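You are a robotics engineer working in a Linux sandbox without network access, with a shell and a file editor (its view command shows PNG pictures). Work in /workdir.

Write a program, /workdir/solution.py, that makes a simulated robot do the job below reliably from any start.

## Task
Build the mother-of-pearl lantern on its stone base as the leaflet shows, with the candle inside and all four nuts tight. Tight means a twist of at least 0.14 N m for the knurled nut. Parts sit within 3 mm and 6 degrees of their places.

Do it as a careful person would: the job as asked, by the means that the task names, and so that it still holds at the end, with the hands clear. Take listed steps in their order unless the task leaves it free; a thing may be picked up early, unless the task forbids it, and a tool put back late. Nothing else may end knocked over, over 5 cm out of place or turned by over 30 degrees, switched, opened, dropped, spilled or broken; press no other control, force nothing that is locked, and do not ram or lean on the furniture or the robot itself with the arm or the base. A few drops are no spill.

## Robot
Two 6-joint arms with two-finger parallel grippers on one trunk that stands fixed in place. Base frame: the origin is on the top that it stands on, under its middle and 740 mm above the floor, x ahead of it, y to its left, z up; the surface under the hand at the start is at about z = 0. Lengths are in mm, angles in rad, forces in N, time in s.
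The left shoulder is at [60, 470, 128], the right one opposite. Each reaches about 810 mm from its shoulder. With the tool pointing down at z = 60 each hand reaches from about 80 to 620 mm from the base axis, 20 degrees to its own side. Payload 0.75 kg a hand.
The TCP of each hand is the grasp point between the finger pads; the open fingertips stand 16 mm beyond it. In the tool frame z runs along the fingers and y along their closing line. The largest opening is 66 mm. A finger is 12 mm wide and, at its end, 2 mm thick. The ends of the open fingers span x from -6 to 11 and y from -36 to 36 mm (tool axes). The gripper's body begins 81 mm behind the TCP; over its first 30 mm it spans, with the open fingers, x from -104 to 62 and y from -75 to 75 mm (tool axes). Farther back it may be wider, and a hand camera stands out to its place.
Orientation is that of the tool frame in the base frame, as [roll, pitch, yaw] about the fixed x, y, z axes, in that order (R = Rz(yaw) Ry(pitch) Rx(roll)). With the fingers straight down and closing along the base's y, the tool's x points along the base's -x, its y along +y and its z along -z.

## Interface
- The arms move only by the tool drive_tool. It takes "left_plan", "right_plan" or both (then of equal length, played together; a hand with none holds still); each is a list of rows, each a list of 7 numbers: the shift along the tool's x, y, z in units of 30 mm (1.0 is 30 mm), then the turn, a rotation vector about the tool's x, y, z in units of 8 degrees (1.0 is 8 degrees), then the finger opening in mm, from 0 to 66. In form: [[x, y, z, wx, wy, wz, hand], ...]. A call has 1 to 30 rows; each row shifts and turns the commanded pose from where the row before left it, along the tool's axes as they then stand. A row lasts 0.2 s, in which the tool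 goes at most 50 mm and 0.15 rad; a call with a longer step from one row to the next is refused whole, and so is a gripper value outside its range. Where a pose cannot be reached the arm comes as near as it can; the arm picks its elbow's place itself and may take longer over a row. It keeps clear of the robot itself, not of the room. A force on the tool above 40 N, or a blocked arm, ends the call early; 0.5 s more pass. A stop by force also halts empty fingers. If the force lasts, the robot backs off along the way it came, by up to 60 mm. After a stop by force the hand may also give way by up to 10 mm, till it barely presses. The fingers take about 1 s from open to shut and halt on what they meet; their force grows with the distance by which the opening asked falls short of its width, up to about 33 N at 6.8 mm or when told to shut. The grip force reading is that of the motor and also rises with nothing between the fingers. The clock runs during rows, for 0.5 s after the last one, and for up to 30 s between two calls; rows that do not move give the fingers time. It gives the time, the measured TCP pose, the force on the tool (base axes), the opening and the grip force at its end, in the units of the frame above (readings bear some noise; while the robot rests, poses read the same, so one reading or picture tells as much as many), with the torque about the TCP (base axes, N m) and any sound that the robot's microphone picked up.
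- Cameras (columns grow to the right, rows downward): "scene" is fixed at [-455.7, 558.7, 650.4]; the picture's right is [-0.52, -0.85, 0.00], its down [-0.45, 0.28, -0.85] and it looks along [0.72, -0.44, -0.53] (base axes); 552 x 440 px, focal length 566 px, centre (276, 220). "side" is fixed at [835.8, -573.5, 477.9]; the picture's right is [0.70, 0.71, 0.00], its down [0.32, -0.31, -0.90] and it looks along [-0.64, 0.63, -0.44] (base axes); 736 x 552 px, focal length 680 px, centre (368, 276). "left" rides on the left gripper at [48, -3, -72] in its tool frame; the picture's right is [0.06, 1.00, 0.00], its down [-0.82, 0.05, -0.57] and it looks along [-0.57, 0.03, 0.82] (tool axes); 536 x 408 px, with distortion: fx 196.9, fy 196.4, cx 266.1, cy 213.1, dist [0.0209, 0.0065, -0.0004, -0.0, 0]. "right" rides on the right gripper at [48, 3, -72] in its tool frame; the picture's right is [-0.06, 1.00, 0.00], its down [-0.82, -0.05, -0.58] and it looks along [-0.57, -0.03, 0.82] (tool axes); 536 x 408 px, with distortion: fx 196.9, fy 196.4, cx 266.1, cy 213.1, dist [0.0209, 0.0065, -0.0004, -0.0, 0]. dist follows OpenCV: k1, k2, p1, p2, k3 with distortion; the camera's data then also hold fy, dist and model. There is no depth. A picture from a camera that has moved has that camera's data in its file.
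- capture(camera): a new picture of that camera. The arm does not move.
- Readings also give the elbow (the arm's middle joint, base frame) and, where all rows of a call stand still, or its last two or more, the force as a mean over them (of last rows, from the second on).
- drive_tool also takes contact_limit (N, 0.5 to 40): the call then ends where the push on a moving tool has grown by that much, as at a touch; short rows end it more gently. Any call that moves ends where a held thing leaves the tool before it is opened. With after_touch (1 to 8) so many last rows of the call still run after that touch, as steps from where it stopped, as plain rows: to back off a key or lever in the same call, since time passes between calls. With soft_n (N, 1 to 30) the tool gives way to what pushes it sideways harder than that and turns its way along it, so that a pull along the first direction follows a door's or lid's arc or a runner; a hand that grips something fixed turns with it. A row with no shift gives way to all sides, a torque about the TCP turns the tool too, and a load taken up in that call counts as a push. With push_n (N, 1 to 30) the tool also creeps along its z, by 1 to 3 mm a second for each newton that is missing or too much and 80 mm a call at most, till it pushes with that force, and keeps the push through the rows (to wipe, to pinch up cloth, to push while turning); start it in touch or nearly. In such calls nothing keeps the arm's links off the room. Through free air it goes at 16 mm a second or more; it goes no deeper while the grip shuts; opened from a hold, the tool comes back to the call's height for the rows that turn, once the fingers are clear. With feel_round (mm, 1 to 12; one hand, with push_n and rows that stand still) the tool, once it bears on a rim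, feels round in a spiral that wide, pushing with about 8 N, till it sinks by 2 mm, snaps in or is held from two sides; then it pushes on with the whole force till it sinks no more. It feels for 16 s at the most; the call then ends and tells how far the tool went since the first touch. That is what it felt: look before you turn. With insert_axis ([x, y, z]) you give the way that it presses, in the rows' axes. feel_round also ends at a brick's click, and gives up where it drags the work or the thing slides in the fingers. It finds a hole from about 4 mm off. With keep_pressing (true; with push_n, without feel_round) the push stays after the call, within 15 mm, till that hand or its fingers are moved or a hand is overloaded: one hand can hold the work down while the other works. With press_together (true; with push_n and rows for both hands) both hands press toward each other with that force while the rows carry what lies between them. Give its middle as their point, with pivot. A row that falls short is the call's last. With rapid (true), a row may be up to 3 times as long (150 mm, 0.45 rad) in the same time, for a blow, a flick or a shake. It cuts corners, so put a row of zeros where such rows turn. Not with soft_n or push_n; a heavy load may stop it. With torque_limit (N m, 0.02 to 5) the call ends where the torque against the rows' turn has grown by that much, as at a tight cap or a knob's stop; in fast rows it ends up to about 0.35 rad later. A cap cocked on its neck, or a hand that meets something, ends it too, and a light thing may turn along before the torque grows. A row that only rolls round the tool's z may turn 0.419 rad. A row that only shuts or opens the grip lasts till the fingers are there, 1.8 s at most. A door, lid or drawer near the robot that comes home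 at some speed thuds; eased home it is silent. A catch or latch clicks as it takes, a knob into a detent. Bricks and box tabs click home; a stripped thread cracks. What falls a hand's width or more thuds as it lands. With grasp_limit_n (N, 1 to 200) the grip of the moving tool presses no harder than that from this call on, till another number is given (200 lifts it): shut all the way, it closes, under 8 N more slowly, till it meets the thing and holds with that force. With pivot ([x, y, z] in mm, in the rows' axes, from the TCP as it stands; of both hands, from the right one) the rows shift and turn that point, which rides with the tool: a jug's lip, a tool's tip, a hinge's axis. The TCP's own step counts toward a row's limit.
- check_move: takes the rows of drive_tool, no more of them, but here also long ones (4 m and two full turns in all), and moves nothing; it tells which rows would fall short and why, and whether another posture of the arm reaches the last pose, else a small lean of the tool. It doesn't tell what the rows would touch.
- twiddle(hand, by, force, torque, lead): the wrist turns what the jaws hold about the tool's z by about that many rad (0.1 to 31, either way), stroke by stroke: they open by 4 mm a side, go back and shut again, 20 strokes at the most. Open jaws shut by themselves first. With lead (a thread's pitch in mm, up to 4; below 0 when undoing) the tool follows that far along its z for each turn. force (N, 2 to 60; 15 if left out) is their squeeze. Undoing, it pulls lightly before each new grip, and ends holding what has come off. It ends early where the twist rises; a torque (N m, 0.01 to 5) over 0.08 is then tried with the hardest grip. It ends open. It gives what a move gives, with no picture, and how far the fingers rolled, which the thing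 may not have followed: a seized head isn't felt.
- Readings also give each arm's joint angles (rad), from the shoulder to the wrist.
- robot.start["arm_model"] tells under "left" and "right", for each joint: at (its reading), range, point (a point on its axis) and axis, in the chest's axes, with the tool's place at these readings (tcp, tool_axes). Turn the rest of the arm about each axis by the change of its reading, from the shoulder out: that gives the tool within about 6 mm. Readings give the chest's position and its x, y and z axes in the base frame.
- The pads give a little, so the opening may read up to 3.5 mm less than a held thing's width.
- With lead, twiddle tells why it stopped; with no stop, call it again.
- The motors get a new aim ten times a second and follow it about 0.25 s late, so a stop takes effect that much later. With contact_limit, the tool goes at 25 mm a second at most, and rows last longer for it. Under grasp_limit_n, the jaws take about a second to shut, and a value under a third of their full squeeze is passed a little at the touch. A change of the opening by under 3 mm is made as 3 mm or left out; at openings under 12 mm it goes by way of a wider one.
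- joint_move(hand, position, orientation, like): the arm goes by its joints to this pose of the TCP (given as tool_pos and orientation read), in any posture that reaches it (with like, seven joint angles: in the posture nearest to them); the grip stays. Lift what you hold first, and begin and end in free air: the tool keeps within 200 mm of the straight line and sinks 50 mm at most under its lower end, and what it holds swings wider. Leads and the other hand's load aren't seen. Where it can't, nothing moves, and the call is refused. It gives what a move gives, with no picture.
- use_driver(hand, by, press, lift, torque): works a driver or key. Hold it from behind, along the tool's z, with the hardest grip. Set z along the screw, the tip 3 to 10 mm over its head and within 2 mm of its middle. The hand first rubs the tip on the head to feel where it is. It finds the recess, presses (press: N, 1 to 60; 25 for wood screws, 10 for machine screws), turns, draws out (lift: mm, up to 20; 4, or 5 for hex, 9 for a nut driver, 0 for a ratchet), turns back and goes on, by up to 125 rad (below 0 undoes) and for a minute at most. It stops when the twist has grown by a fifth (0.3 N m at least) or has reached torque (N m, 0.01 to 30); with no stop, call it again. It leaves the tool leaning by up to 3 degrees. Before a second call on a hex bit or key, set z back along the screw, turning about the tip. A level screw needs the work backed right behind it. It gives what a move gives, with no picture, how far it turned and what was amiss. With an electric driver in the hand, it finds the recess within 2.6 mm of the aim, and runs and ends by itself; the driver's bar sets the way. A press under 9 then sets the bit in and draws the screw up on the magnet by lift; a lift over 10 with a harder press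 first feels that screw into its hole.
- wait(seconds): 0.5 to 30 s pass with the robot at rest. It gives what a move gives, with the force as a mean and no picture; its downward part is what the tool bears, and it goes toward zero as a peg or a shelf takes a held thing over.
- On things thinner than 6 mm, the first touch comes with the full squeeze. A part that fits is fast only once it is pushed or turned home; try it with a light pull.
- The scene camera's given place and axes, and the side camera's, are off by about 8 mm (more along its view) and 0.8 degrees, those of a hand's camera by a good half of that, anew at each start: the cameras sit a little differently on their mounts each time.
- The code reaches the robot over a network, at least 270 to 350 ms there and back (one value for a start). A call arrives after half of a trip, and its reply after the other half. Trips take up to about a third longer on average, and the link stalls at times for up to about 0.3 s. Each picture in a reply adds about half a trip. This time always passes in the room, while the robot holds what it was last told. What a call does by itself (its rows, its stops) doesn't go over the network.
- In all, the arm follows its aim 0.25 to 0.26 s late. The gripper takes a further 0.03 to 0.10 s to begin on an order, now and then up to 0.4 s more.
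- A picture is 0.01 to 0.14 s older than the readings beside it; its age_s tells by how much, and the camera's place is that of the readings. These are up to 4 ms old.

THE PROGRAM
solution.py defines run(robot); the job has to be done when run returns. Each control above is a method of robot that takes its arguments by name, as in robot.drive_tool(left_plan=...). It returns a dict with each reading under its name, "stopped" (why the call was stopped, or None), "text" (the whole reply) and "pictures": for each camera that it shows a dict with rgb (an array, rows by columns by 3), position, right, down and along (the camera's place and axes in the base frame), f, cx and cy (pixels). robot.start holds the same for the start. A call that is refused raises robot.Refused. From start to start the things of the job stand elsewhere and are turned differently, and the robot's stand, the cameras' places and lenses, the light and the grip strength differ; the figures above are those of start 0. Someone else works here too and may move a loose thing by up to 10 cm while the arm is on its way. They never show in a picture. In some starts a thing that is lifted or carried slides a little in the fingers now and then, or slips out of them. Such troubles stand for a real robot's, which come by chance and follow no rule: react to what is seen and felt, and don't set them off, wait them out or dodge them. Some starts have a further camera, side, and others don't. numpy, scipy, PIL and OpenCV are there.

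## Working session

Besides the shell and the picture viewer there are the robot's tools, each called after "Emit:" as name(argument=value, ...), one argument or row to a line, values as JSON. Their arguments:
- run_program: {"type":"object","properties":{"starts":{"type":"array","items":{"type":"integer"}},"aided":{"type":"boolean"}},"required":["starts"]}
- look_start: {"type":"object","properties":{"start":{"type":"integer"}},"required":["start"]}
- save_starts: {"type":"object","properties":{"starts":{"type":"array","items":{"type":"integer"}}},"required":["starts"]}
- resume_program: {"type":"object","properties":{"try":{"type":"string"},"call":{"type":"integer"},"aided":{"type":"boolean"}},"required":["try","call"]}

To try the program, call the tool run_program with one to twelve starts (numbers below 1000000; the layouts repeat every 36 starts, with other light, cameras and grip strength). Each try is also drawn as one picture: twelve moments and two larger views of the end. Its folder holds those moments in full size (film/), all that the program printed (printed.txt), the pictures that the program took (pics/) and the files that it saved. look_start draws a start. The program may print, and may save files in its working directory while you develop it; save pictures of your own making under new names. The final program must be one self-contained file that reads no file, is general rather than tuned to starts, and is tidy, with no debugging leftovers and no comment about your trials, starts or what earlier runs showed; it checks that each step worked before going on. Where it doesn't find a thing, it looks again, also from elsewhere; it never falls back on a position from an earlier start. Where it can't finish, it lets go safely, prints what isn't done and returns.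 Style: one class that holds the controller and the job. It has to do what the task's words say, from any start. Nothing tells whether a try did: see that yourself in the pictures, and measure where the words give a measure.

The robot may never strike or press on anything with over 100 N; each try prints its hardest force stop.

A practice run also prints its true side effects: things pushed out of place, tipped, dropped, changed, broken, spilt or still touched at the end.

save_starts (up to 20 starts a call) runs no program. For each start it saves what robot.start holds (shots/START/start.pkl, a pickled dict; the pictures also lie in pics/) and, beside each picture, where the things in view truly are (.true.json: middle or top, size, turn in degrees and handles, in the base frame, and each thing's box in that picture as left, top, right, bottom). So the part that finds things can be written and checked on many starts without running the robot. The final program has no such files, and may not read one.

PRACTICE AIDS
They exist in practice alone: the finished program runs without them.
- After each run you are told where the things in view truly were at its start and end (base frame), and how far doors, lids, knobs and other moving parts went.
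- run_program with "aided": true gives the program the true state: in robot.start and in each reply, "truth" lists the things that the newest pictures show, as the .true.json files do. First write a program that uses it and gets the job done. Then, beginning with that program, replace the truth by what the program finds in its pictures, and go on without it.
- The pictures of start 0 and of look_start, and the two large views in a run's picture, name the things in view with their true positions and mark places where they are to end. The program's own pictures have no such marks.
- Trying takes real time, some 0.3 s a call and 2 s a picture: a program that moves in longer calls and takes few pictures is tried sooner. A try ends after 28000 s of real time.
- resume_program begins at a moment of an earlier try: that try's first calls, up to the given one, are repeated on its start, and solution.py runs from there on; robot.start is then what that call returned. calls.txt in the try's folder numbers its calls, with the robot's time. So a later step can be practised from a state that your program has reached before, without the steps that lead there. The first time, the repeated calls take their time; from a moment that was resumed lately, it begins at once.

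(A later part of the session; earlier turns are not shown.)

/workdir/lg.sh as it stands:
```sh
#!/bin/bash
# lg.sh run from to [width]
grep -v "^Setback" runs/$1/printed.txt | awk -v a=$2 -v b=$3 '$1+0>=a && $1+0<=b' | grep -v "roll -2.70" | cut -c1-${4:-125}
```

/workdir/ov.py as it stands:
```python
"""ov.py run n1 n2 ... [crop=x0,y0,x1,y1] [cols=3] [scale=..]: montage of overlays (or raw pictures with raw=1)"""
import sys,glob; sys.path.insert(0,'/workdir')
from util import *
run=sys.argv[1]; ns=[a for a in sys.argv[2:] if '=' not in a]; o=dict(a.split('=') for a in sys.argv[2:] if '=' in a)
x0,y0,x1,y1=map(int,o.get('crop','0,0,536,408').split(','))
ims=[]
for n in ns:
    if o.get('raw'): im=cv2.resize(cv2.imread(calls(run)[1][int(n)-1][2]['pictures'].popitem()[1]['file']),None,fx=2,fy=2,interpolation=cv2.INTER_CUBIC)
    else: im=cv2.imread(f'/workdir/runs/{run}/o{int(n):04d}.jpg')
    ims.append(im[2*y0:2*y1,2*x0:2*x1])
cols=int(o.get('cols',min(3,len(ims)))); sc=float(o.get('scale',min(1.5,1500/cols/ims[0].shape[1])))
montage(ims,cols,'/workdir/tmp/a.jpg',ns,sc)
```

View /workdir/tmp/a.jpg

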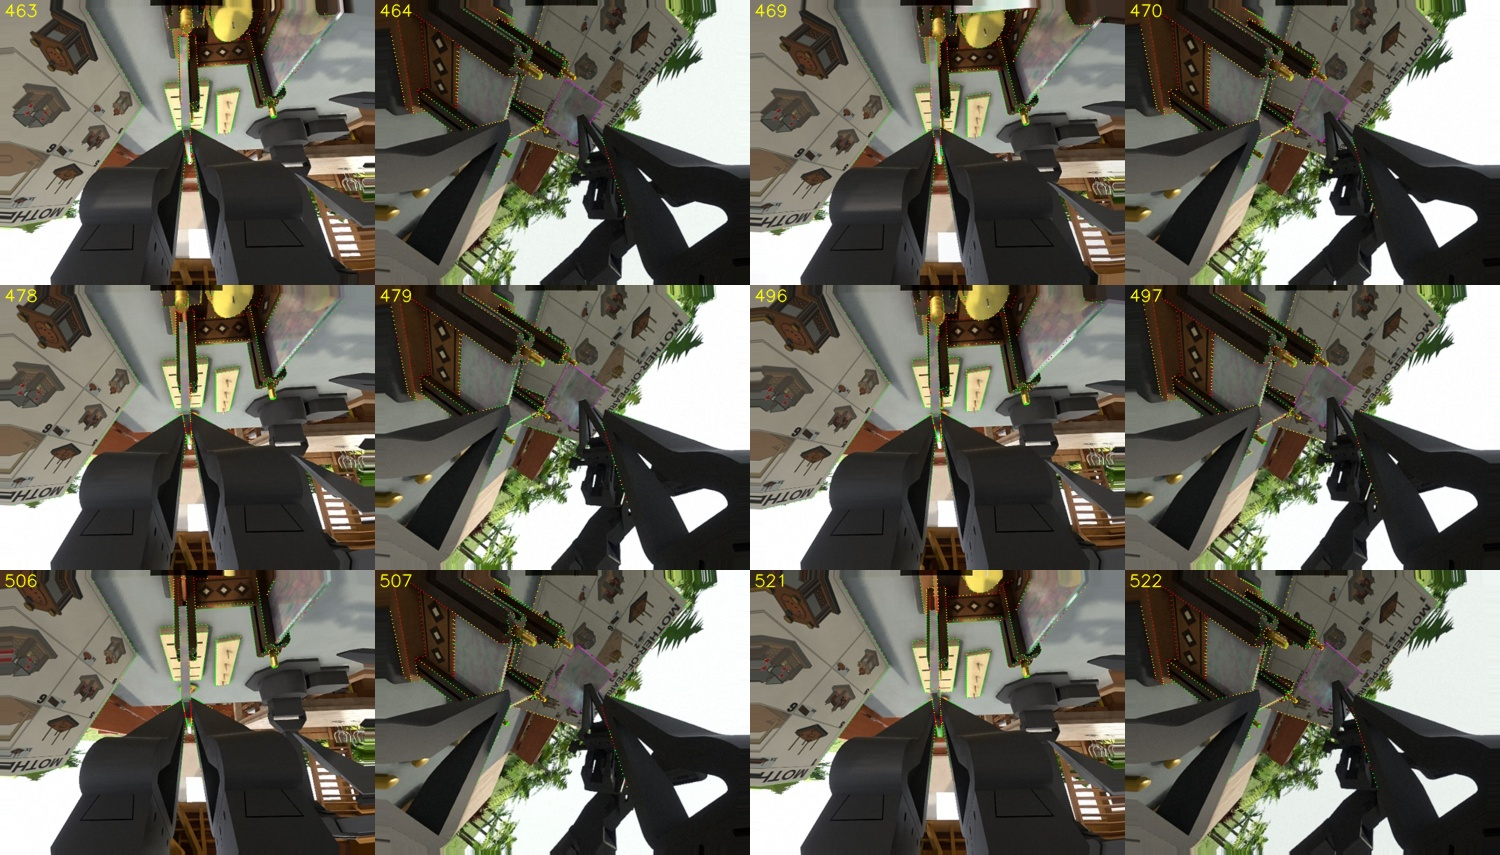

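View /workdir/runs/028_start198/film.png

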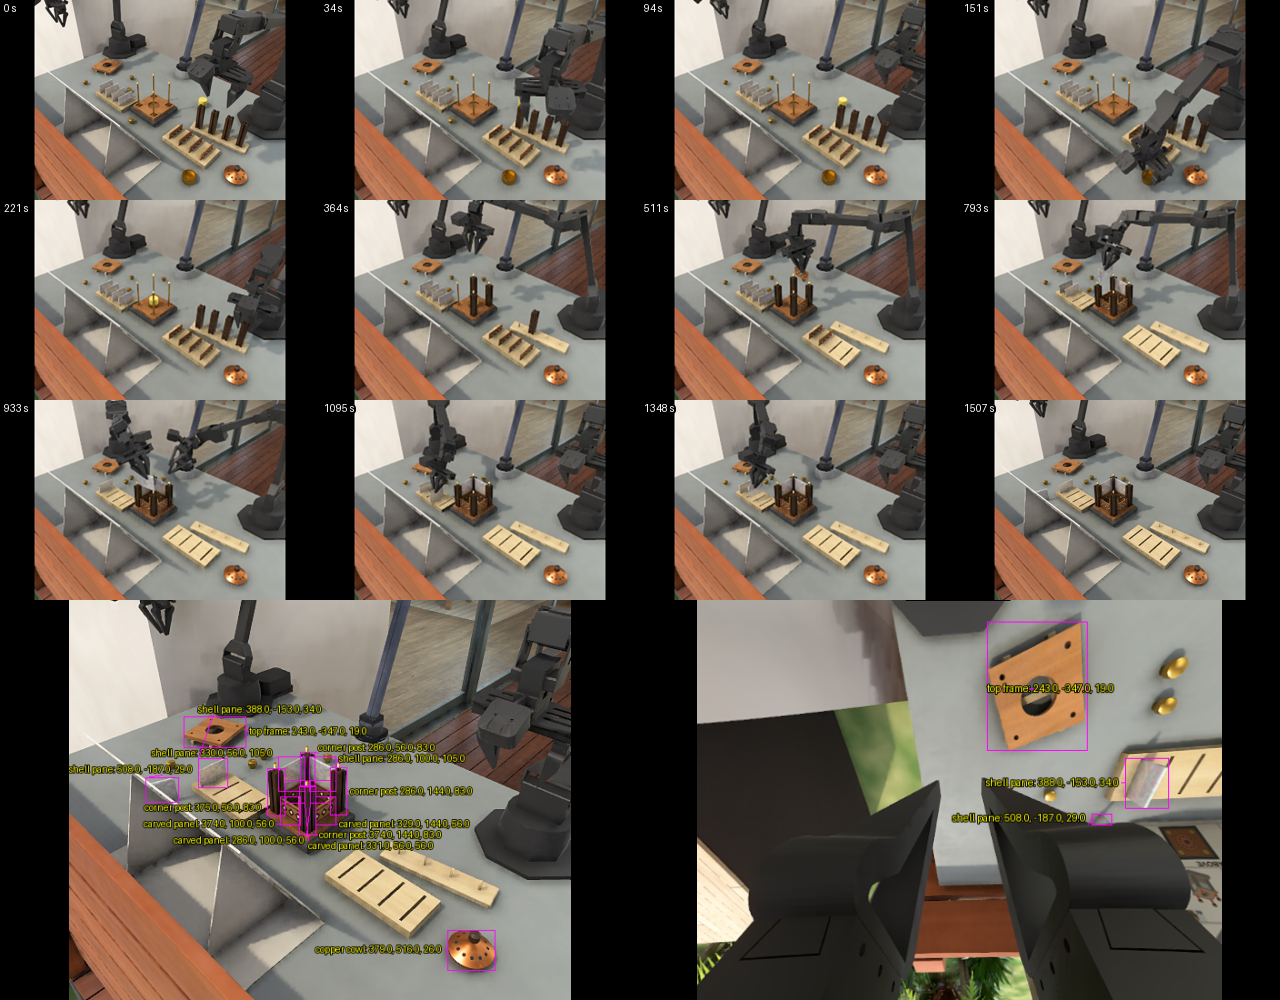

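```bash
cd /workdir; python ov.py 028_start198 464 479 491 497 507 522 crop=170,60,400,240 cols=3
```

```text
(no output)
```

View /workdir/tmp/a.jpg

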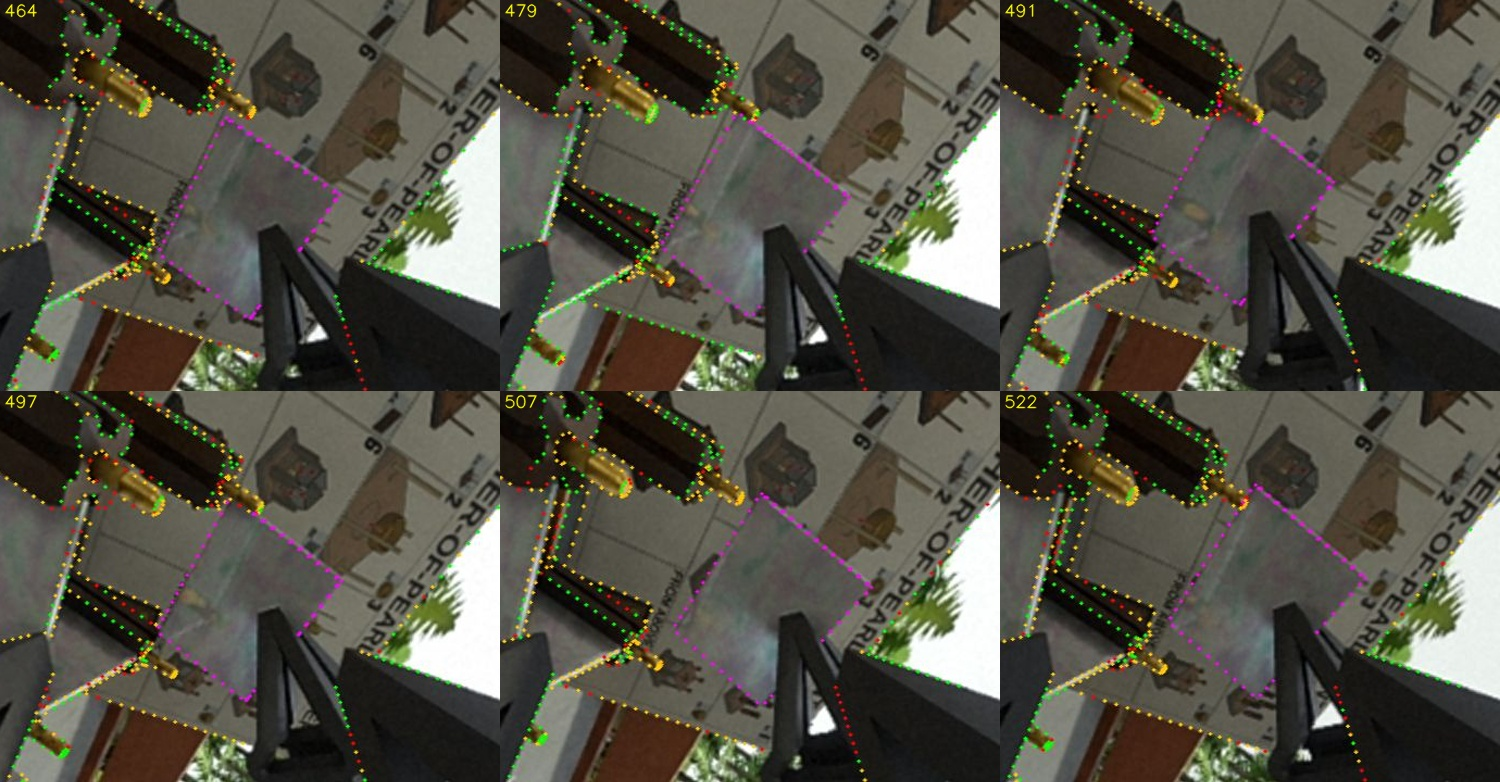

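```bash
cd /workdir; cat src/e_seeing.py
```

```text
    def all(self, kind):
        return [body for body in self.bodies if body.kind == kind]

    def group(self, body):
        """A body with all that stands in it."""
        return [body] + [child for child in self.bodies if child.parent is body]

    def note_at(self, body, station, pose, spread):
        """Notes a thing as resting at a station: on the table, in a slot or in its seat."""
        body.seat, body.gate, body.rank = station.seat, station.gate, station.rank
        body.slack = body.kind == "nut" and station.seat is not None
        if body.slack:
            self.locate(body, self.base, self.place_of(station) @ shift(z=THREAD), [0.3, 0.3, 1.5, 0.5, 0.5, 0])
        elif station.parent:
            self.locate(body, station.parent, pose, [0.7, 0.7, spread, 0.5, 0.5, 1])
        else:
            is_round = len(LOOKS[body.kind][1]) == 1 and abs(pose[2, 2]) > 0.99
            self.locate(body, None, pose, [spread, spread, 0, 0, 0, 0 if is_round else spread * (0.7 + station.rank)])

    def lose(self, body):
        body.last = body.last if body.local is None else self.pose(body)
        body.parent, body.local, body.seat, body.slack = None, None, None, False

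    def revisit(self, view):
        """Puts the estimate of an arm back to where it took a picture."""
        view.arm.joints, view.arm.opening = view.joints, view.opening
        self.age(view.arm)

    def look(self, arm, dragged=False):
        """Takes a picture with a hand and corrects the estimate by all that is known in it.

        A stroke on a nut may have dragged the lantern over the table.
        """
        picture = self.robot.capture(camera=arm.side)["pictures"][arm.side]
        view = develop(picture)
        view.arm, view.opening = arm, arm.opening
        view.joints = joints_for(arm.side, camera_pose(picture) @ inv(arm.mount))
        self.revisit(view)
        self.learn_leads(arm)
        arm.travelled = []
        self.fit(view, self.fingers(arm))
        if arm.held and arm.held.kind in PLATES:
            self.fit(view, [arm.held])
        elif arm.held:
            self.fit_held(view, arm.held)
        for body in self.known():
            if body is self.base and dragged:
                self.fit_moved(view, body, [1.2, 1.2, 0, 0, 0, 0.6], [6, 6, 0, 0, 0, 3])
            elif body.parent is None:
                self.loosen(body, [0.1, 0.1, 0, 0, 0, 0.03])
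                body.group_share = self.fit(view, self.group(body))
        if self.other(arm).held:
            self.fit_held(view, self.other(arm).held)
        self.keep(view)  # DEV
        return view

    def fit_moved(self, view, body, slight, wide, axes=None):
        """Follows a body that has moved by a slight spread or, if the picture clearly says so, by a wide one."""
        before, fits, group = self.belief(), [], self.group(body)
        for spread in (slight, wide):
            self.believe(before)
            self.loosen(body, spread, axes)
            fits.append((self.fit(view, group) or 0, [member.share for member in group], self.belief()))
        body.group_share, shares, best = fits[1] if fits[1][0] > 1.25 * fits[0][0] else fits[0]
        for member, share in zip(group, shares):
            member.share = share
        self.believe(best)

    def fit_held(self, view, part):
        """Follows a part that may have slid between the fingers."""
        self.fit_moved(view, part, [1, 0.1, 1, 0.2, 1.5, 0.2], [5, 0.1, 5, 0.2, 8, 0.2], self.pose(part.parent))

    def sightings(self, views, body, rank, rest):
        """The places on the table where a thing, resting in a given way, best explains what is left of some pictures.

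        An outline tells little of how a post or a thing on its side is turned, so each turn has its list of places.
        """
        found, on_side = [], abs(rest[2, 2]) < 0.99
        members = [(body.form, shift())] + [(child.form, child.local) for child in self.group(body)[1:]]
        turns = np.array(range(0, 360, 30) if on_side else LOOKS[body.kind][1]) * DEG
        if body.last is not None and body.kind not in PARTS:
            turns = step_of(body.last)[5] + np.arange(-40, 41, 20) * DEG
        sides = self.middle + (TABLE_SIDE + self.middle_doubt) * np.array([-1, 1])
        for view in views:
            self.revisit(view)
            search = Record(members=members, telling=LOOKS[body.kind][0], to_camera=inv(self.camera(view.arm)),
                            sides=sides, corners=np.vstack([carry(slot, form.corners) for form, slot in members]))
            search.evidence, search.free = unexplained(view, self.scene(view, self.in_sight(view)))
            found += [(worth, pose, view) for worth, pose in best_poses(view, search, rest, turns) if worth > 0.25]
            if sum(worth > 0.7 for worth, _, _ in found) > 1:
                break
        found.sort(key=lambda sighting: -sighting[0])
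        turns = turns_about_z(12) if on_side else turns_about_z(36)[:9 if body.kind == "post" else 1]
        return [[Record(station=self.station(body, None, pose @ inv(rest) @ turn @ rest, None, rank=rank), view=view)
                 for _, pose, view in found[:2 if len(turns) > 1 else 5]] for turn in turns]

    def hideouts(self, part):
        """The free seats and slots right under a part's last place, and that place, if the part may be stuck there."""
        if part.kind not in PARTS or part.last is None or self.base.local is None:
            return []
        stations = [station for station in self.free_seats(part, None, leans=(0,)) + self.free_slots(part, None)
                    if norm((self.place_of(station) - part.last)[:2, 3]) < 20]
        if stations and 5 < (part.last - self.place_of(stations[0]))[2, 3] < stations[0].gate - 8:
            parent = stations[0].parent
            stations.append(self.station(part, parent, inv(self.pose(parent)) @ part.last, None, stations[0].gate))
        return stations

    def discover(self, views, body):
        """Finds a thing in some pictures, at that one of its likely places which their edges bear out best.

        A fallen part may lie askew on something else; that is believed only if it fits clearly better.
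        """
        now, guesses = [(arm, arm.joints, arm.opening) for arm in self.arms.values()], []
        if views:
            guesses += [[Record(station=station, view=views[0])] for station in self.hideouts(body)]
            for rank, rest in RESTS[body.kind][:1 if body.last is None else None]:
                guesses += self.sightings(views, body, rank, rest)
        before, best = self.belief(), None
        for alike, askew in itertools.product(guesses, range(1 + (body.kind in PARTS and body.last is not None))):
            for guess in alike:
                self.believe(before)
                self.note_at(body, guess.station, self.place_of(guess.station), 1 if guess.station.parent else 6)
                self.loosen(body, np.array([0, 0, 5, 6, 6, 0]) * (askew and not body.parent))
                shares = []
                for view in [guess.view] + [view for view in views if view is not guess.view]:
                    self.revisit(view)
                    shares.append(self.fit(view, [body] if body.parent else self.group(body)))
                merit = np.median([share for share in shares if share is not None] or [0]) * (1 - 0.25 * askew)
                if merit > 0.3 and (body.parent or (shares[0] or 0) > 0.3):
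                    if not best or merit > best.merit:
                        best = Record(merit=merit, station=guess.station, belief=self.belief())
                        self.note("discover", body.name, self.pose(body)[:3, 3].round(), self.pose(body)[:3, 2].round(2), "rank", body.rank, [round(float(s), 2) for s in shares if s])  # DEV
                    break
        if best:
            self.note_at(body, best.station, self.place_of(best.station), 0)
        else:
            body.seat, body.slack = None, False
        self.believe(best.belief if best else before)
        for arm, joints, opening in now:
            arm.joints, arm.opening = joints, opening
        return bool(best)

    def look_from(self, arm, tool):
        """The view from a pose, as a list that is empty if the hand does not get there."""
        try:
            self.call_on(arm)
            self.travel(arm, tool, None if arm.held else 66)
        except Trouble as trouble:
            print(f"A view is left out: {trouble}.")
            return []
        return [self.look(arm)]

    def survey(self, again=False):
        """Looks over the whole table with both hands, from other poses each time, and finds what is not known."""
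        views = []
        for arm in self.arms.values():
            for place in SURVEY:
                place = place + again * self.rng.uniform([-50, 0, 0, -5, -60], [0, 15, 20, 5, 60])
                views += self.look_from(arm, outward_pose(arm.side, *place))
        for body in self.bodies:
            if body.local is None:
                self.discover(views, body)
            if self.middle_doubt and self.base.local is not None:
                self.middle, self.middle_doubt = self.base.local[1, 3], 0.0

    def vantage(self, arm, point, asides, dips, distances, rate, rooms):
        """The best rated pose from which a hand's camera looks at a point, keeping clear of some (pack, room) pairs."""
        homeward, options = np.arctan2(*(point[:2] - SHOULDERS[arm.side][:2])[::-1]), []
        for aside, dip, distance, roll in itertools.product(asides, dips, distances, range(0, 360, 30)):
            sight = shift(*point) @ spin(2, homeward + aside * DEG) @ spin(1, (90 + dip) * DEG)
            tool = sight @ spin(2, roll * DEG) @ shift(z=-distance) @ spin(1, 18 * DEG) @ shift(*-arm.mount[:3, 3])
            joints = joints_for(arm.side, tool)
            if room_to_limits(joints).min() > 0.15:
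                options.append((rate(distance, sight[:3, 2]) + 25 * norm(joints[3:] - arm.joints[3:]), tool, joints))
        hand = self.hand(arm, [66])
        for _, tool, joints in sorted(options, key=lambda option: option[0]):
            if (carry(tool, hand.corners)[:, 2].min() > 45 and self.leeway(arm, joints, hand, 15) >= 15
                    and all(clearance(hand, tool, world, room) >= room for world, room in rooms)):
                return tool
        return None

    def inspect(self, body, distance):
        """Views of a thing's place from up to three sides, from about some distance."""
        point = carry(body.last if body.local is None else self.pose(body), body.form.centre)
        if body.local is None and not self.hideouts(body):
            point[2] = min(point[2], body.form.radius)
        arm = min(self.arms.values(), key=lambda arm: norm(point[:2] - SHOULDERS[arm.side][:2]))
        rooms, distances, views = [(self.obstacles(), 25)], distance * np.array([1, 1.2, 1.5, 1.9, 2.4]), []
        for aside in (-75, 0, 75):
            tool = self.vantage(arm, point, aside + np.array([-30, 0, 30]), (45, 60, 75), distances,
                                lambda away, sight: 2 * away + 100 * abs(sight[2] + 0.87), rooms)
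            views += [] if tool is None else self.look_from(arm, tool)
        return views

    def find_again(self, body):
        """Looks for a lost thing around its last place, and then everywhere; a close look tells how a part rests."""
        if body.last is None or not self.discover(self.inspect(body, 280), body):
            self.survey(again=True)
        if body.local is not None and body.kind in PARTS:
            last, views = body.last, self.inspect(body, 130 + body.form.radius)
            if views:
                self.lose(body)
                self.discover(views, body)
                body.last = last
        if body.local is None:
            raise Trouble(f"the {body.kind} is not to be seen")
```

```bash
cd /workdir; cat src/c_pictures.py src/d_filter.py
```

```text
# ---------------------------------------------------------------- pictures

def camera_pose(picture):
    pose = shift(*picture["position"])
    u, _, v = np.linalg.svd(np.column_stack([picture["right"], picture["down"], picture["along"]]))
    pose[:3, :3] = u @ v
    return pose


def develop(picture):
    """Straightens a picture and rates each pixel's likeness to each material."""
    lens = np.array([[picture["f"], 0, picture["cx"]], [0, picture.get("fy", picture["f"]), picture["cy"]], [0, 0, 1]])
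    height, width = picture["rgb"].shape[:2]
    u, v = cv2.initUndistortRectifyMap(lens, np.array(picture.get("dist", [0] * 5), float), None, lens,
                                       (width, height), cv2.CV_32FC1)
    rgb = cv2.remap(np.asarray(picture["rgb"], np.float32), u, v, cv2.INTER_CUBIC, borderMode=cv2.BORDER_REPLICATE)
    red, green, blue = cv2.split(np.log(np.maximum(cv2.GaussianBlur(rgb, (0, 0), 0.7), 0) + 8))
    tones = np.stack([red - blue, red - green, green])
    grey = (abs(tones[0] - 0.05) < 0.15) & (abs(tones[1]) < 0.1) & (green > 4.7)
    table = np.median(tones[:, grey], 1) if grey.sum() > 2000 else (0.05, 0.0, 5.3)
    warmth, red_part, light = (tone - float(middle) for tone, middle in zip(tones, table))
    tones = warmth, red_part / np.maximum(warmth, 0.1), light
    likeness = np.zeros((len(COLOURS) + 1, height, width), np.float32)
    # Where red is cut off, a thing looks less warm and less red than it is.
    glare = np.clip((rgb[:, :, 0] - 240) / 10, 0, 1)
    for material, ranges in COLOURS.items():
        inside = [np.minimum(tone - low + glare * loss * max(low, 0), high - tone) / soft
                  for tone, (low, high), soft, loss in zip(tones, ranges, (0.16, 0.08, 0.3), (0.4, 1.0, 0))]
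        likeness[material] = np.clip(np.minimum.reduce(inside) + 0.5, 0, 1)
    return Record(rgb=rgb, likeness=likeness, valid=(u > 1) & (u < width - 2) & (v > 3) & (v < height - 2),
                  focal=lens.diagonal()[:2], centre=lens[:2, 2], size=np.array([width, height]))


def project(view, points):
    return view.centre + view.focal * points[..., :2] / np.maximum(points[..., 2:], 1e-3)


def pixel(view, places):
    """Row and column indices of picture places, kept within the picture."""
    index = np.clip(np.rint(places), 0, view.size - 1).astype(int)
    return index[..., 1], index[..., 0]


def cast(view, places, scene):
    """Depth and material of what (shape, pose in the camera) pairs show at picture places."""
    rays = np.c_[(places - view.centre) / view.focal, np.ones(len(places))]
    units = rays / norm(rays, axis=1, keepdims=True)
    depth, material = np.full(len(rays), np.inf), np.full(len(rays), ANY)
    for form, pose in scene:
        eye = -pose[:3, 3] @ pose[:3, :3]
        for piece in form.solids:
            towards = pose[:3, :3] @ (piece.centre - eye)
            clear = towards @ towards - piece.radius ** 2
            near = np.flatnonzero(units @ towards > (np.sqrt(clear) if clear > 0 else -np.inf))
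            if len(near):
                slope = piece.planes[:, :3] @ (rays[near] @ pose[:3, :3]).T
                slope[abs(slope) < 1e-9] = 1e-9
                cross = -(piece.planes[:, :3] @ eye + piece.planes[:, 3])[:, None] / slope
                enter, leave = np.where(slope < 0, cross, -1e9).max(0), np.where(slope > 0, cross, 1e9).min(0)
                hit = (enter > 0) & (enter < leave) & (enter < depth[near])
                depth[near[hit]], material[near[hit]] = enter[hit], piece.material
    return depth, material


def paint(view, scene, canvas, origin=(0, 0), scale=1.0):
    """Draws the materials of (shape, pose in the camera) pairs, later ones on top."""
    for form, pose in scene:
        for piece in form.solids:
            corners = carry(pose, piece.corners)
            if corners[:, 2].min() < 5:
                corners = carry(pose, piece.rim)
                corners = corners[corners[:, 2] > 5]
            if len(corners) > 2:
                hull = cv2.convexHull(np.rint((project(view, corners) - origin) * scale * 16).astype(np.int32))
                cv2.fillConvexPoly(canvas, hull, int(piece.material), cv2.LINE_8, 4)
    return canvas


def edge_samples(view, form, pose):
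    """Points along a shape's edges, some 5 pixels apart: their places, normals, weights and play by a bevel."""
    edges = carry(pose, outline_from(form, inv(pose)[:3, 3]))
    span = edges[:, 1] - edges[:, 0]
    counts = np.clip(norm(span, axis=1) * view.focal[0] / np.maximum(edges[:, :, 2].mean(1), 30) / 5, 1, 40).astype(int)
    which = np.repeat(np.arange(len(edges)), counts)
    share = (np.arange(len(which)) - np.repeat(np.cumsum(counts) - counts, counts) + 0.5) / counts[which]
    points = edges[which, 0] + share[:, None] * span[which]
    places = project(view, points)
    along = (project(view, points + 0.01 * span[which] / counts[which, None]) - places) * 100
    length = norm(along, axis=1) + 1e-9
    keep = ((points[:, 2] > 15) & (length > 0.5) & (places > 2).all(1) & (places < view.size - 3).all(1)
            & view.valid[pixel(view, places)])
    normals = np.c_[-along[:, 1], along[:, 0]] / length[:, None]
    plays = form.bevel * np.outer(np.sign((points - pose[:3, 3]) @ pose[:3, 1]), pose[:3, 1])
    return points[keep], places[keep], normals[keep], np.minimum(length[keep] / 5, 1), plays[keep]


def edge_candidates(view, places, normals, sides, reach):
    """Offsets and merits of the likeliest edges across each sample, given the materials on its two sides."""
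    steps = np.arange(-reach - 3, reach + 3.1, 0.5)
    across = places[:, None] + steps[:, None] * normals[:, None]
    profile = 0
    for aside in (-1.3, 0, 1.3):
        where = (across + aside * normals[:, None, ::-1] * [1, -1]).astype(np.float32)
        profile = profile + cv2.remap(view.rgb, where, None, cv2.INTER_CUBIC, borderMode=cv2.BORDER_REPLICATE) / 3
    slope = norm(cv2.filter2D(profile, -1, np.array([[-0.1, -0.35, -0.5, 0, 0.5, 0.35, 0.1]]) * 2 / 3), axis=2)
    index = pixel(view, across)
    before, after = (view.likeness[(side[:, None], *index)] for side in sides)
    unlike_table = (sides != SHELL)[:, :, None]
    fit_before = np.where(sides[0][:, None] == ANY, 1 - after * unlike_table[1], before)[:, :-8]
    fit_after = np.where(sides[1][:, None] == ANY, 1 - before * unlike_table[0], after)[:, 8:]
    left, middle, right = slope[:, 3:-5], slope[:, 4:-4], slope[:, 5:-3]
    merit = ((middle > left) & (middle >= right)) * view.valid[index][:, 4:-4] * middle ** 2 / (middle ** 2 + 12 ** 2)
    merit = merit * (0.3 + 0.7 * fit_before) * (0.3 + 0.7 * fit_after)
    offsets = steps[4:-4] + 0.25 * np.clip((left - right) / (left - 2 * middle + right - 1e-6), -1, 1)
    best = np.argsort(-merit, axis=1)[:, :3 + int(reach) // 5]
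    return np.take_along_axis(offsets, best, 1), np.take_along_axis(merit, best, 1)


def settle_edges(edges, guess, blurs):
    """Moves an estimate (in units of its own spread) to where the edges agree; gives it with its worth."""
    for blur in blurs:
        miss = edges.offsets - (edges.gain @ guess)[:, None]
        votes = edges.merits * np.exp(-0.5 * (miss / blur) ** 2)
        total = votes.sum(1) + 0.12
        weight = edges.weights / total / max(blur, 0.8) ** 2
        certainty = np.eye(len(guess)) + edges.gain.T @ (edges.gain * (weight * votes.sum(1))[:, None])
        guess = guess + np.linalg.solve(certainty, edges.gain.T @ (weight * (votes * miss).sum(1)) - guess)
    return Record(guess=guess, certainty=certainty, support=votes.max(1),
                  worth=edges.weights @ np.log(total) - 0.5 * guess @ guess)


def match_edges(edges, spread, rng):
    """The best agreement of the edges within the estimate's spread (in pixels)."""
    starts = np.zeros((1, edges.gain.shape[1]))
    blur = float(np.clip(spread / 3, 1.2, 3.5))
    if spread > 1.2:
        _, sizes, ways = np.linalg.svd(edges.gain, full_matrices=False)
        ways = ways[:max(1, (sizes / np.sqrt(len(edges.gain)) > blur / 3).sum())]
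        trials = rng.normal(0, 1.3, (600, len(ways))) @ ways
        some = slice(None, None, len(edges.gain) // 150 + 1)
        miss = edges.offsets[some] - (trials @ edges.gain[some].T)[:, :, None]
        worth = np.log((edges.merits[some] * np.exp(-0.5 * (miss / blur) ** 2)).max(2) + 0.12) @ edges.weights[some]
        starts = np.vstack([starts, trials[np.argsort(0.3 * (trials ** 2).sum(1) - worth)[:5]]])
    return max((settle_edges(edges, start, np.geomspace(blur, 0.7, 9)) for start in starts), key=lambda fit: fit.worth)


BORDER = 60


def unexplained(view, scene):
    """At half size and with a border: how much each pixel speaks for each material, and where nothing known is."""
    size = tuple(view.size // 2)
    drawn = paint(view, scene, np.zeros(size[::-1], np.uint8), 0.5, 0.5)
    free = (cv2.dilate(drawn, np.ones((3, 3))) == 0) & view.valid[::2, ::2]
    evidence = np.array([1.6 * cv2.resize(layer, size, interpolation=cv2.INTER_AREA) - 0.6 for layer in view.likeness])
    return np.pad(evidence * free, ((0, 0), (BORDER, BORDER), (BORDER, BORDER))), np.pad(free, BORDER)


def rate_pose(view, search, pose):
    """How well a thing in a pose covers its materials, with bare table around it; up to 1."""
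    pose = search.to_camera @ pose
    places = project(view, carry(pose, search.corners)) / 2 + BORDER
    left, top = np.clip(places.min(0) - 4, 0, np.array(search.free.shape[::-1]) - 1).astype(int)
    right, bottom = np.clip(places.max(0) + 6, (left + 1, top + 1), search.free.shape[::-1]).astype(int)
    drawn = paint(view, [(form, pose @ slot) for form, slot in search.members],
                  np.zeros((bottom - top, right - left), np.uint8), (np.array([left, top]) - BORDER) * 2 + 0.5, 0.5)
    window, free = search.evidence[:, top:bottom, left:right], search.free[top:bottom, left:right]
    sums = np.bincount(drawn.ravel(), np.take_along_axis(window, drawn[None], 0).ravel(), len(window))
    counts = np.bincount(drawn[free], minlength=len(window))
    counts[search.telling] = np.count_nonzero(drawn == search.telling)
    if counts[search.telling] < 6:
        return -1.0
    roots = np.sqrt(counts[1:])
    around = (cv2.dilate(drawn, np.ones((7, 7))) > 0) & (cv2.dilate(drawn, np.ones((3, 3))) == 0)
    bare = window[TABLE][around].sum() / max(around.sum(), 1)
    return (sums[1:] / np.maximum(roots, 1)).sum() / roots.sum() - 0.45 * (1 - bare)


def best_poses(view, search, rest, turns):
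    """The best rated poses of a thing that rests on the table in a given way."""
    def pose_at(place):
        return shift(*place[:2]) @ spin(2, place[2]) @ rest

    def climb(place, worth):
        stride = np.array([grid / 2, grid / 2, 7 * DEG])
        while stride[0] > 1:
            tries = [place + sign * step for step in np.diag(stride)[:3 if len(turns) > 1 else 2] for sign in (-1, 1)]
            rates = [rate_pose(view, search, pose_at(other)) for other in tries]
            if max(rates) > worth + 1e-3:
                worth, place = max(rates), tries[int(np.argmax(rates))]
            else:
                stride = stride / 2
        return worth, pose_at(place)

    form = search.members[0][0]
    mark = max((piece for piece in form.solids if piece.material == search.telling), key=lambda piece: piece.radius)
    grid = float(np.clip(mark.radius / 3, 7, 22))
    spots = np.mgrid[-90:680:grid, search.sides[0]:search.sides[1]:grid].reshape(2, -1).T
    marks = carry(search.to_camera, level(spots, carry(rest, mark.centre)[2]))
    rows, columns = pixel(view, project(view, marks))
    smooth = cv2.blur(np.maximum(search.evidence[search.telling], 0), (int(grid / 2) | 1,) * 2)
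    inside = (rows % (view.size[1] - 1) > 0) & (columns % (view.size[0] - 1) > 0)
    near = (marks[:, 2] > 60) & (norm(marks, axis=1) < 600)
    spots = spots[inside & near & (smooth[rows // 2 + BORDER, columns // 2 + BORDER] > 0.3)]
    seeds = np.reshape([(*(spot - carry(spin(2, turn) @ rest, mark.centre)[:2]), turn)
                        for spot in spots for turn in turns], (-1, 3))
    rates = np.array([rate_pose(view, search, pose_at(seed)) for seed in seeds])
    found = []
    while len(found) < 4 and len(seeds) and rates.max() > 0.05:
        seed = seeds[rates.argmax()]
        found.append(climb(seed, rates.max()))
        rates[norm(seeds[:, :2] - seed[:2], axis=1) < 1.5 * grid] = -1
    return found

# ---------------------------------------------------------------- the robot and its job

# An arm's errors: its camera's mount and, for each joint, a fixed offset, flex under load and a passing part.
MOUNT, OFFSET, FLEX, WANDER = slice(0, 6), slice(6, 12), slice(12, 18), slice(18, 24)
ARM_SPREAD = np.r_[[5.0] * 3, [0.6 * DEG] * 3, np.array([0.6, 1.0, 1.5, 2.5, 2.5, 2.5]) * DEG,
                   np.array([0, 2.0, 3.5, 12.0, 12.0, 0]) * DEG, np.array([0.6, 0.8, 1.0, 1.5, 1.5, 1.5]) * 1e-3]
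PATIENCE = 40  # steps without progress before the job is given up; a setback counts three
Trouble = RuntimeError  # raised by a step that did not work


class LanternBuilder:
    """Controls both arms and builds the lantern."""

    def __init__(self, robot):
        self.robot = robot
        self.reading = robot.start
        self.rng = np.random.default_rng(0)
        self.covariance = np.zeros((0, 0))
        self.bodies, self.stands, self.setbacks = [], [], 0
        self.middle, self.middle_doubt = 0.0, 100.0  # of the table along y; the stone base stands there at first
        self.arms = {side: self.new_arm(side) for side in SHOULDERS}
        for kind in LOOKS:
            for _ in PARTS[kind].seats if kind in PARTS else [None]:
                self.new_body(kind)
        self.base = self.all("base")[0]
        for kind, (held, _, _) in RACKS.items():
            for part, slot in zip(self.all(held), rack_slots(kind)):
                part.parent, part.local = self.all(kind)[0], slot
                self.covariance[part.states, part.states] = np.square([0.5, 0.5, 0.1, 0.5 * DEG, 0.3 * DEG, 0.5 * DEG])

    # ---- what is known about the arms and the things

    def new_states(self, spread):
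        first = len(self.covariance)
        self.covariance = np.pad(self.covariance, (0, len(spread)))
        states = np.arange(first, first + len(spread))
        self.covariance[states, states] = np.square(spread)
        return states

    def new_arm(self, side):
        joints = self.read_joints(side)
        return Record(
            kind="arm", side=side, mount=CAMERA_MOUNTS[side],
            states=self.new_states(ARM_SPREAD), errors=np.zeros(len(ARM_SPREAD)),
            joints=joints, looked_from=joints,  # as read now, and at the last picture
            goal=joints, beyond=np.zeros(6), aim=None,  # where the joints should go, a correction, and their command
            way=np.zeros(6), travelled=[],  # the direction in which each joint last went, and those that went far
            leads=LEADS.copy(), lead_doubt=np.array([LEAD_SPREAD ** 2] * 6),
            opening=66.0, grip=66.0, held=None,  # the opening as read and as asked, and the part between the fingers
            parked=False, clear_above=0.0)  # the height at which the hand is out from among the things

    def new_body(self, kind):
        self.bodies.append(Record(
            kind=kind, form=SHAPES[kind], states=self.new_states(np.zeros(6)),
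            name=f"{kind} {len(self.all(kind)) + 1}",  # DEV
            parent=None, local=None, last=None,  # what carries it, its pose on that, and its pose when it was lost
            share=None, group_share=None,  # how much of its edges the last picture showed, and with its load
            seat=None, gate=0.0, rank=0, slack=False,  # how it rests; a slack nut is on its rod but not yet tight
            width=0, regrip=False, handled=0, tried=[]))

    def read_joints(self, side):
        return np.delete(self.reading[side + "_joint angles"], 2) * JOINT_SIGNS[side]

    @staticmethod
    def joint_errors(arm, joints):
        return arm.errors[OFFSET] + arm.errors[WANDER] + arm.errors[FLEX] * gravity_load(chain(arm.side, joints))

    def hand_pose(self, arm, joints):
        return chain(arm.side, joints + self.joint_errors(arm, joints))[6]

    def pose(self, thing):
        """The true pose of a hand or a body, as far as it is known."""
        if thing is None:
            return np.eye(4)
        if thing.kind == "arm":
            return self.hand_pose(thing, thing.joints)
        return self.pose(thing.parent) @ thing.local

    def camera(self, arm):
        return self.pose(arm) @ arm.mount @ motion(arm.errors[MOUNT])

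    def sensitivity(self, thing):
        """How a hand or a body moves with each of the filter's states."""
        rows = np.zeros((6, len(self.covariance)))
        if thing is not None and thing.kind == "arm":
            frames = chain(thing.side, thing.joints)
            rows[:, thing.states[OFFSET]] = rows[:, thing.states[WANDER]] = twists = joint_twists(frames)
            rows[:, thing.states[FLEX]] = twists * gravity_load(frames)
        elif thing is not None:
            rows += self.sensitivity(thing.parent)
            rows[:, thing.states] = adjoint(self.pose(thing))
        return rows

    def locate(self, body, parent, pose, spread, axes=None):
        """Starts a body's estimate afresh; the spread (mm and degrees) is along the axes of a given pose."""
        body.parent, body.local = parent, inv(self.pose(parent)) @ pose
        self.covariance[body.states, :] = self.covariance[:, body.states] = 0
        self.loosen(body, spread, axes)

    def loosen(self, body, spread, axes=None):
        pose = self.pose(body)
        axes = shift(*carry(pose, body.form.centre)) if axes is None else axes
        root = adjoint(inv(pose) @ axes) * np.multiply(spread, [1, 1, 1, DEG, DEG, DEG])
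        self.covariance[np.ix_(body.states, body.states)] += root @ root.T

    def is_known(self, thing):
        return thing is None or thing.kind == "arm" or (thing.local is not None and self.is_known(thing.parent))

    def known(self):
        return [body for body in self.bodies if self.is_known(body)]

    def belief(self):
        return (self.covariance.copy(), [arm.errors for arm in self.arms.values()],
                [(body.parent, body.local) for body in self.bodies])

    def believe(self, belief, correction=None):
        """Goes back to an earlier belief, with a correction of all states."""
        self.covariance = belief[0].copy()
        correction = np.zeros(len(self.covariance)) if correction is None else correction
        for arm, errors in zip(self.arms.values(), belief[1]):
            arm.errors = errors + correction[arm.states]
        for body, (parent, local) in zip(self.bodies, belief[2]):
            body.parent, body.local = parent, None if local is None else local @ motion(correction[body.states])

    def age(self, arm):
        """Forgets the arm's passing errors as it moves on."""
        keep = 0.95 * np.exp(-norm(arm.joints - arm.looked_from) / 0.6)
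        states = arm.states[WANDER]
        arm.errors = np.r_[arm.errors[:WANDER.start], keep * arm.errors[WANDER]]
        self.covariance[states, :] *= keep
        self.covariance[:, states] *= keep
        self.covariance[states, states] += (1 - keep ** 2) * ARM_SPREAD[WANDER] ** 2
        arm.looked_from = arm.joints

    # ---- seeing

    @staticmethod
    def fingers(arm, opening=None):
        """The fingers, as bodies that ride on the hand."""
        half = (arm.opening if opening is None else opening) / 2
        return [Record(kind="finger", form=FINGERS[sign], parent=arm, local=shift(y=sign * half)) for sign in FINGERS]

    def other(self, arm):
        return next(other for other in self.arms.values() if other is not arm)

    def limb(self, arm):
        """An arm from its elbow on, as bodies."""
        forearm = Record(kind="forearm", form=FOREARM_SHAPE, parent=None, local=chain(arm.side, arm.joints)[3])
        return [forearm, Record(kind="palm", form=PALM, parent=arm, local=shift())] + self.fingers(arm)

    def in_sight(self, view):
        return self.known() + self.limb(self.other(view.arm)) + self.fingers(view.arm)

    def scene(self, view, bodies):
        to_camera = inv(self.camera(view.arm))
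        return [(body.form, to_camera @ self.pose(body)) for body in bodies]

    def measure(self, view, bodies, roots):
        """The bodies' visible edges, their candidates in the picture and how they move with the estimate."""
        samples = [edge_samples(view, form, pose) for form, pose in self.scene(view, bodies)]
        owner = np.repeat(np.arange(len(bodies)), [len(sample[0]) for sample in samples])
        points, places, normals, weights, plays = (np.concatenate(column) for column in zip(*samples))
        depth, material = cast(view, np.vstack([places, places - 2 * normals, places + 2 * normals]),
                               self.scene(view, self.in_sight(view)))
        depth, sides = depth.reshape(3, -1), material.reshape(3, -1)[1:]
        seen = (depth[0] > points[:, 2] - 1) & (depth[1:].min(0) > points[:, 2] - 25)
        if weights[seen].sum() < 3:
            return None
        owner, points, places, normals, weights = (a[seen] for a in (owner, points, places, normals, weights))
        pull = normals * view.focal / points[:, 2:]
        pull = np.c_[pull, -(pull * points[:, :2]).sum(1) / points[:, 2]]
        gain = np.einsum("ni,nik->nk", np.c_[pull, np.cross(points, pull)], roots[owner])
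        gain = np.c_[gain, (pull * plays[seen]).sum(1)]
        return Record(owner=owner, places=places, normals=normals, sides=sides[:, seen], weights=weights, gain=gain,
                      spread=float(np.percentile(norm(gain, axis=1), 90)))

    def fit(self, view, bodies, least=0.25):
        """Corrects the estimate by the bodies' edges, if enough of them are found.

        Gives the share of the expected edges that was found, or None where too few are in view.
        """
        arm, before = view.arm, self.belief()
        camera = self.camera(arm)
        own = self.sensitivity(arm)
        own[:, arm.states[MOUNT]] = adjoint(camera)
        relative = np.vstack([adjoint(inv(camera)) @ (self.sensitivity(arm if body.kind == "finger" else body) - own)
                              for body in bodies])
        sizes, ways = np.linalg.eigh(relative @ self.covariance @ relative.T)
        sizes, ways = np.sqrt(sizes[sizes > 1e-9]), ways[:, sizes > 1e-9]
        roots, spill = (ways * sizes).reshape(len(bodies), 6, -1), self.covariance @ relative.T @ ways / sizes
        guess = np.zeros(len(sizes) + 1)
        for body in bodies:
            body.share = None
        for attempt in range(4):
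            edges = self.measure(view, bodies, roots)
            if edges is None:
                self.believe(before)
                return None
            reach = min(int(3 * edges.spread) + 3, 36) if attempt == 0 else 4
            edges.offsets, edges.merits = edge_candidates(view, edges.places, edges.normals, edges.sides, reach)
            edges.offsets += (edges.gain[:, :-1] @ guess[:-1])[:, None]
            match = (settle_edges(edges, guess, np.geomspace(1.5, 0.7, 6)) if attempt
                     else match_edges(edges, edges.spread, self.rng))
            moved, guess = abs(edges.gain @ (match.guess - guess)).max(), match.guess
            self.believe(before, spill @ guess[:-1])
            if moved < 1.2:
                break
        support = match.support / np.array([body.form.contrast for body in bodies])[edges.owner]
        share = edges.weights @ support / edges.weights.sum()
        for index, body in enumerate(bodies):
            weights = edges.weights * (edges.owner == index)
            body.share = weights @ support / weights.sum() if weights.sum() > 3 else None
        self.trace(view, bodies, edges, match, share)  # DEV
        if share < least:
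            self.believe(before)
        else:
            self.covariance -= spill @ (np.eye(len(sizes)) - inv(match.certainty)[:-1, :-1]) @ spill.T
            self.covariance = (self.covariance + self.covariance.T) / 2
        return share
```

```bash
cd /workdir; python ov.py 028_start198 454 457 529 533 535 565 crop=170,60,370,260 cols=3; ./lg.sh 028_start198 620 660 150; ./lg.sh 028_start198 850 900 150
```

```text
 621   to 8.0: (3.0 1.3 15.7 | 0.5 -1.0 0.3) share 0.65 (-0.0 0.0 0.0 | -0.0 -0.0 -0.0)
 623   wiggle 8.0: (3.5 1.3 15.7 | 0.5 -0.8 0.3) share 0.65 (0.0 0.0 0.0 | -0.0 -0.0 -0.0)
 625   to 21.0: (1.7 -0.4 21.0 | -0.0 -0.1 0.1) share 0.67 (0.0 0.0 0.0 | -0.0 -0.0 -0.0)
 625 TROUBLE the pane does not go in
 626 LEAVE pane 2 right tilt 27 [387. -66.   5.] seat None q [ 1.    0.5   1.5  -0.43  0.92  1.22] cost 0.2 drop 0
 631   to 18.0: (0.8 -0.5 18.7 | 0.0 0.0 -0.1) share 0.65 (-0.0 -0.0 0.0 | 0.0 0.0 -0.0)
 633   to 8.0: (3.6 1.1 15.2 | 0.4 -0.8 0.2) share 0.66 (-0.0 -0.0 0.0 | 0.0 0.0 -0.0)
 635   wiggle 8.0: (3.3 0.2 15.2 | 0.3 -0.8 0.1) share 0.59 (-0.0 -0.0 0.0 | 0.0 0.0 -0.0)
 637   to 21.0: (-0.5 -2.0 20.6 | -0.3 0.2 -0.0) share 0.53 (-0.0 -0.0 0.0 | 0.0 0.0 -0.0)
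 639   to 18.0: (0.0 -0.7 18.2 | -0.2 0.1 -0.2) share 0.59 (-0.0 -0.0 0.0 | 0.0 0.0 -0.0)
 641   to 8.0: (3.1 2.2 15.4 | 0.5 -0.7 0.2) share 0.62 (-0.0 -0.0 0.0 | 0.0 -0.0 0.0)
 643   wiggle 8.0: (3.3 0.9 15.4 | 0.3 -0.7 -0.1) share 0.65 (-0.0 -0.0 0.0 | 0.0 -0.0 -0.0)
 645   to 21.0: (0.1 -0.8 22.1 | -0.1 0.1 0.0) share 0.68 (-0.0 -0.0 0.0 | 0.0 -0.0 -0.0)
 647   to 18.0: (1.3 0.5 19.5 | 0.4 -0.2 -0.4) share 0.62 (-0.0 -0.0 0.0 | 0.0 -0.0 -0.0)
 649   to 18.0: (0.2 -1.6 16.8 | -0.2 0.1 0.2) share 0.49 (-0.0 -0.0 0.0 | -0.0 -0.0 -0.0)
 651   to 18.0: (0.5 -1.3 17.5 | -0.4 0.2 -0.3) share 0.49 (0.0 -0.0 -0.0 | 0.0 0.0 0.0)
 653   to 8.0: (3.8 0.9 15.7 | 0.3 -0.8 0.0) share 0.66 (0.0 -0.0 -0.0 | 0.0 0.0 0.0)
 655   wiggle 8.0: (3.5 0.5 15.7 | 0.5 -0.8 0.1) share 0.62 (0.0 -0.0 0.0 | 0.0 0.0 0.0)
 657   to 21.0: (1.2 -1.0 20.6 | -0.1 -0.1 0.2) share 0.63 (0.0 -0.0 0.0 | 0.0 0.0 0.0)
 657 TROUBLE the pane does not go in
 658 LEAVE pane 2 right tilt 27 [387. -66.   5.] seat None q [ 1.    0.51  1.5  -0.43  0.92  1.22] cost 0.2 drop 0
 851   to 21.0: (-0.6 0.5 21.1 | -0.1 0.0 -0.2) share 0.68 (-0.0 -0.0 0.0 | 0.0 0.0 0.0)
 851 TROUBLE the pane does not go in
 852 LEAVE pane 2 right tilt 27 [390. -64.   5.] seat None q [ 1.    0.52  1.48 -0.43  0.93  1.22] cost 0.2 drop 0
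 857   to 18.0: (1.3 -1.0 18.1 | -0.2 -0.0 -0.1) share 0.61 (-0.0 -0.0 0.0 | 0.0 0.0 -0.0)
 859   to 18.0: (0.3 -0.4 17.7 | 0.2 0.0 -0.1) share 0.66 (-0.0 -0.0 0.0 | -0.0 -0.0 -0.0)
 861   to 8.0: (1.6 1.9 15.6 | 0.5 -0.5 0.1) share 0.60 (-0.0 0.0 0.0 | -0.0 -0.0 -0.0)
 863   wiggle 8.0: (3.1 1.7 15.4 | 0.5 -0.8 -0.1) share 0.63 (0.0 0.0 0.0 | -0.0 0.0 -0.0)
 865   to 21.0: (-0.2 0.1 19.2 | 0.4 -0.1 -0.3) share 0.64 (0.0 0.0 0.0 | -0.0 0.0 -0.0)
 867   to 18.0: (-0.5 -0.5 17.6 | -0.1 0.1 -0.1) share 0.64 (-0.0 -0.0 0.0 | -0.0 -0.0 -0.0)
 869   to 8.0: (2.5 1.7 15.4 | 0.5 -0.7 -0.0) share 0.63 (0.0 -0.0 0.0 | -0.0 0.0 -0.0)
 871   wiggle 8.0: (2.5 1.7 15.4 | 0.4 -0.7 -0.1) share 0.62 (0.0 0.0 -0.0 | -0.0 0.0 0.0)
 873   to 21.0: (-0.9 -0.7 20.9 | 0.0 0.1 0.0) share 0.66 (0.0 -0.0 -0.0 | -0.0 0.0 0.0)
 875   to 18.0: (0.0 0.0 17.4 | -0.1 -0.0 0.1) share 0.62 (-0.0 -0.0 0.0 | -0.0 -0.0 -0.0)
 877   to 8.0: (2.1 1.4 15.3 | 0.5 -0.7 0.0) share 0.65 (-0.0 -0.0 0.0 | -0.0 0.0 0.0)
 879   wiggle 8.0: (3.2 2.9 15.4 | 0.6 -0.7 -0.0) share 0.58 (0.0 -0.0 0.0 | -0.0 0.0 0.0)
 881   to 21.0: (1.7 0.7 19.8 | 0.0 -0.2 -0.5) share 0.64 (0.0 -0.0 0.0 | -0.0 0.0 0.0)
 881 TROUBLE the pane does not go in
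```

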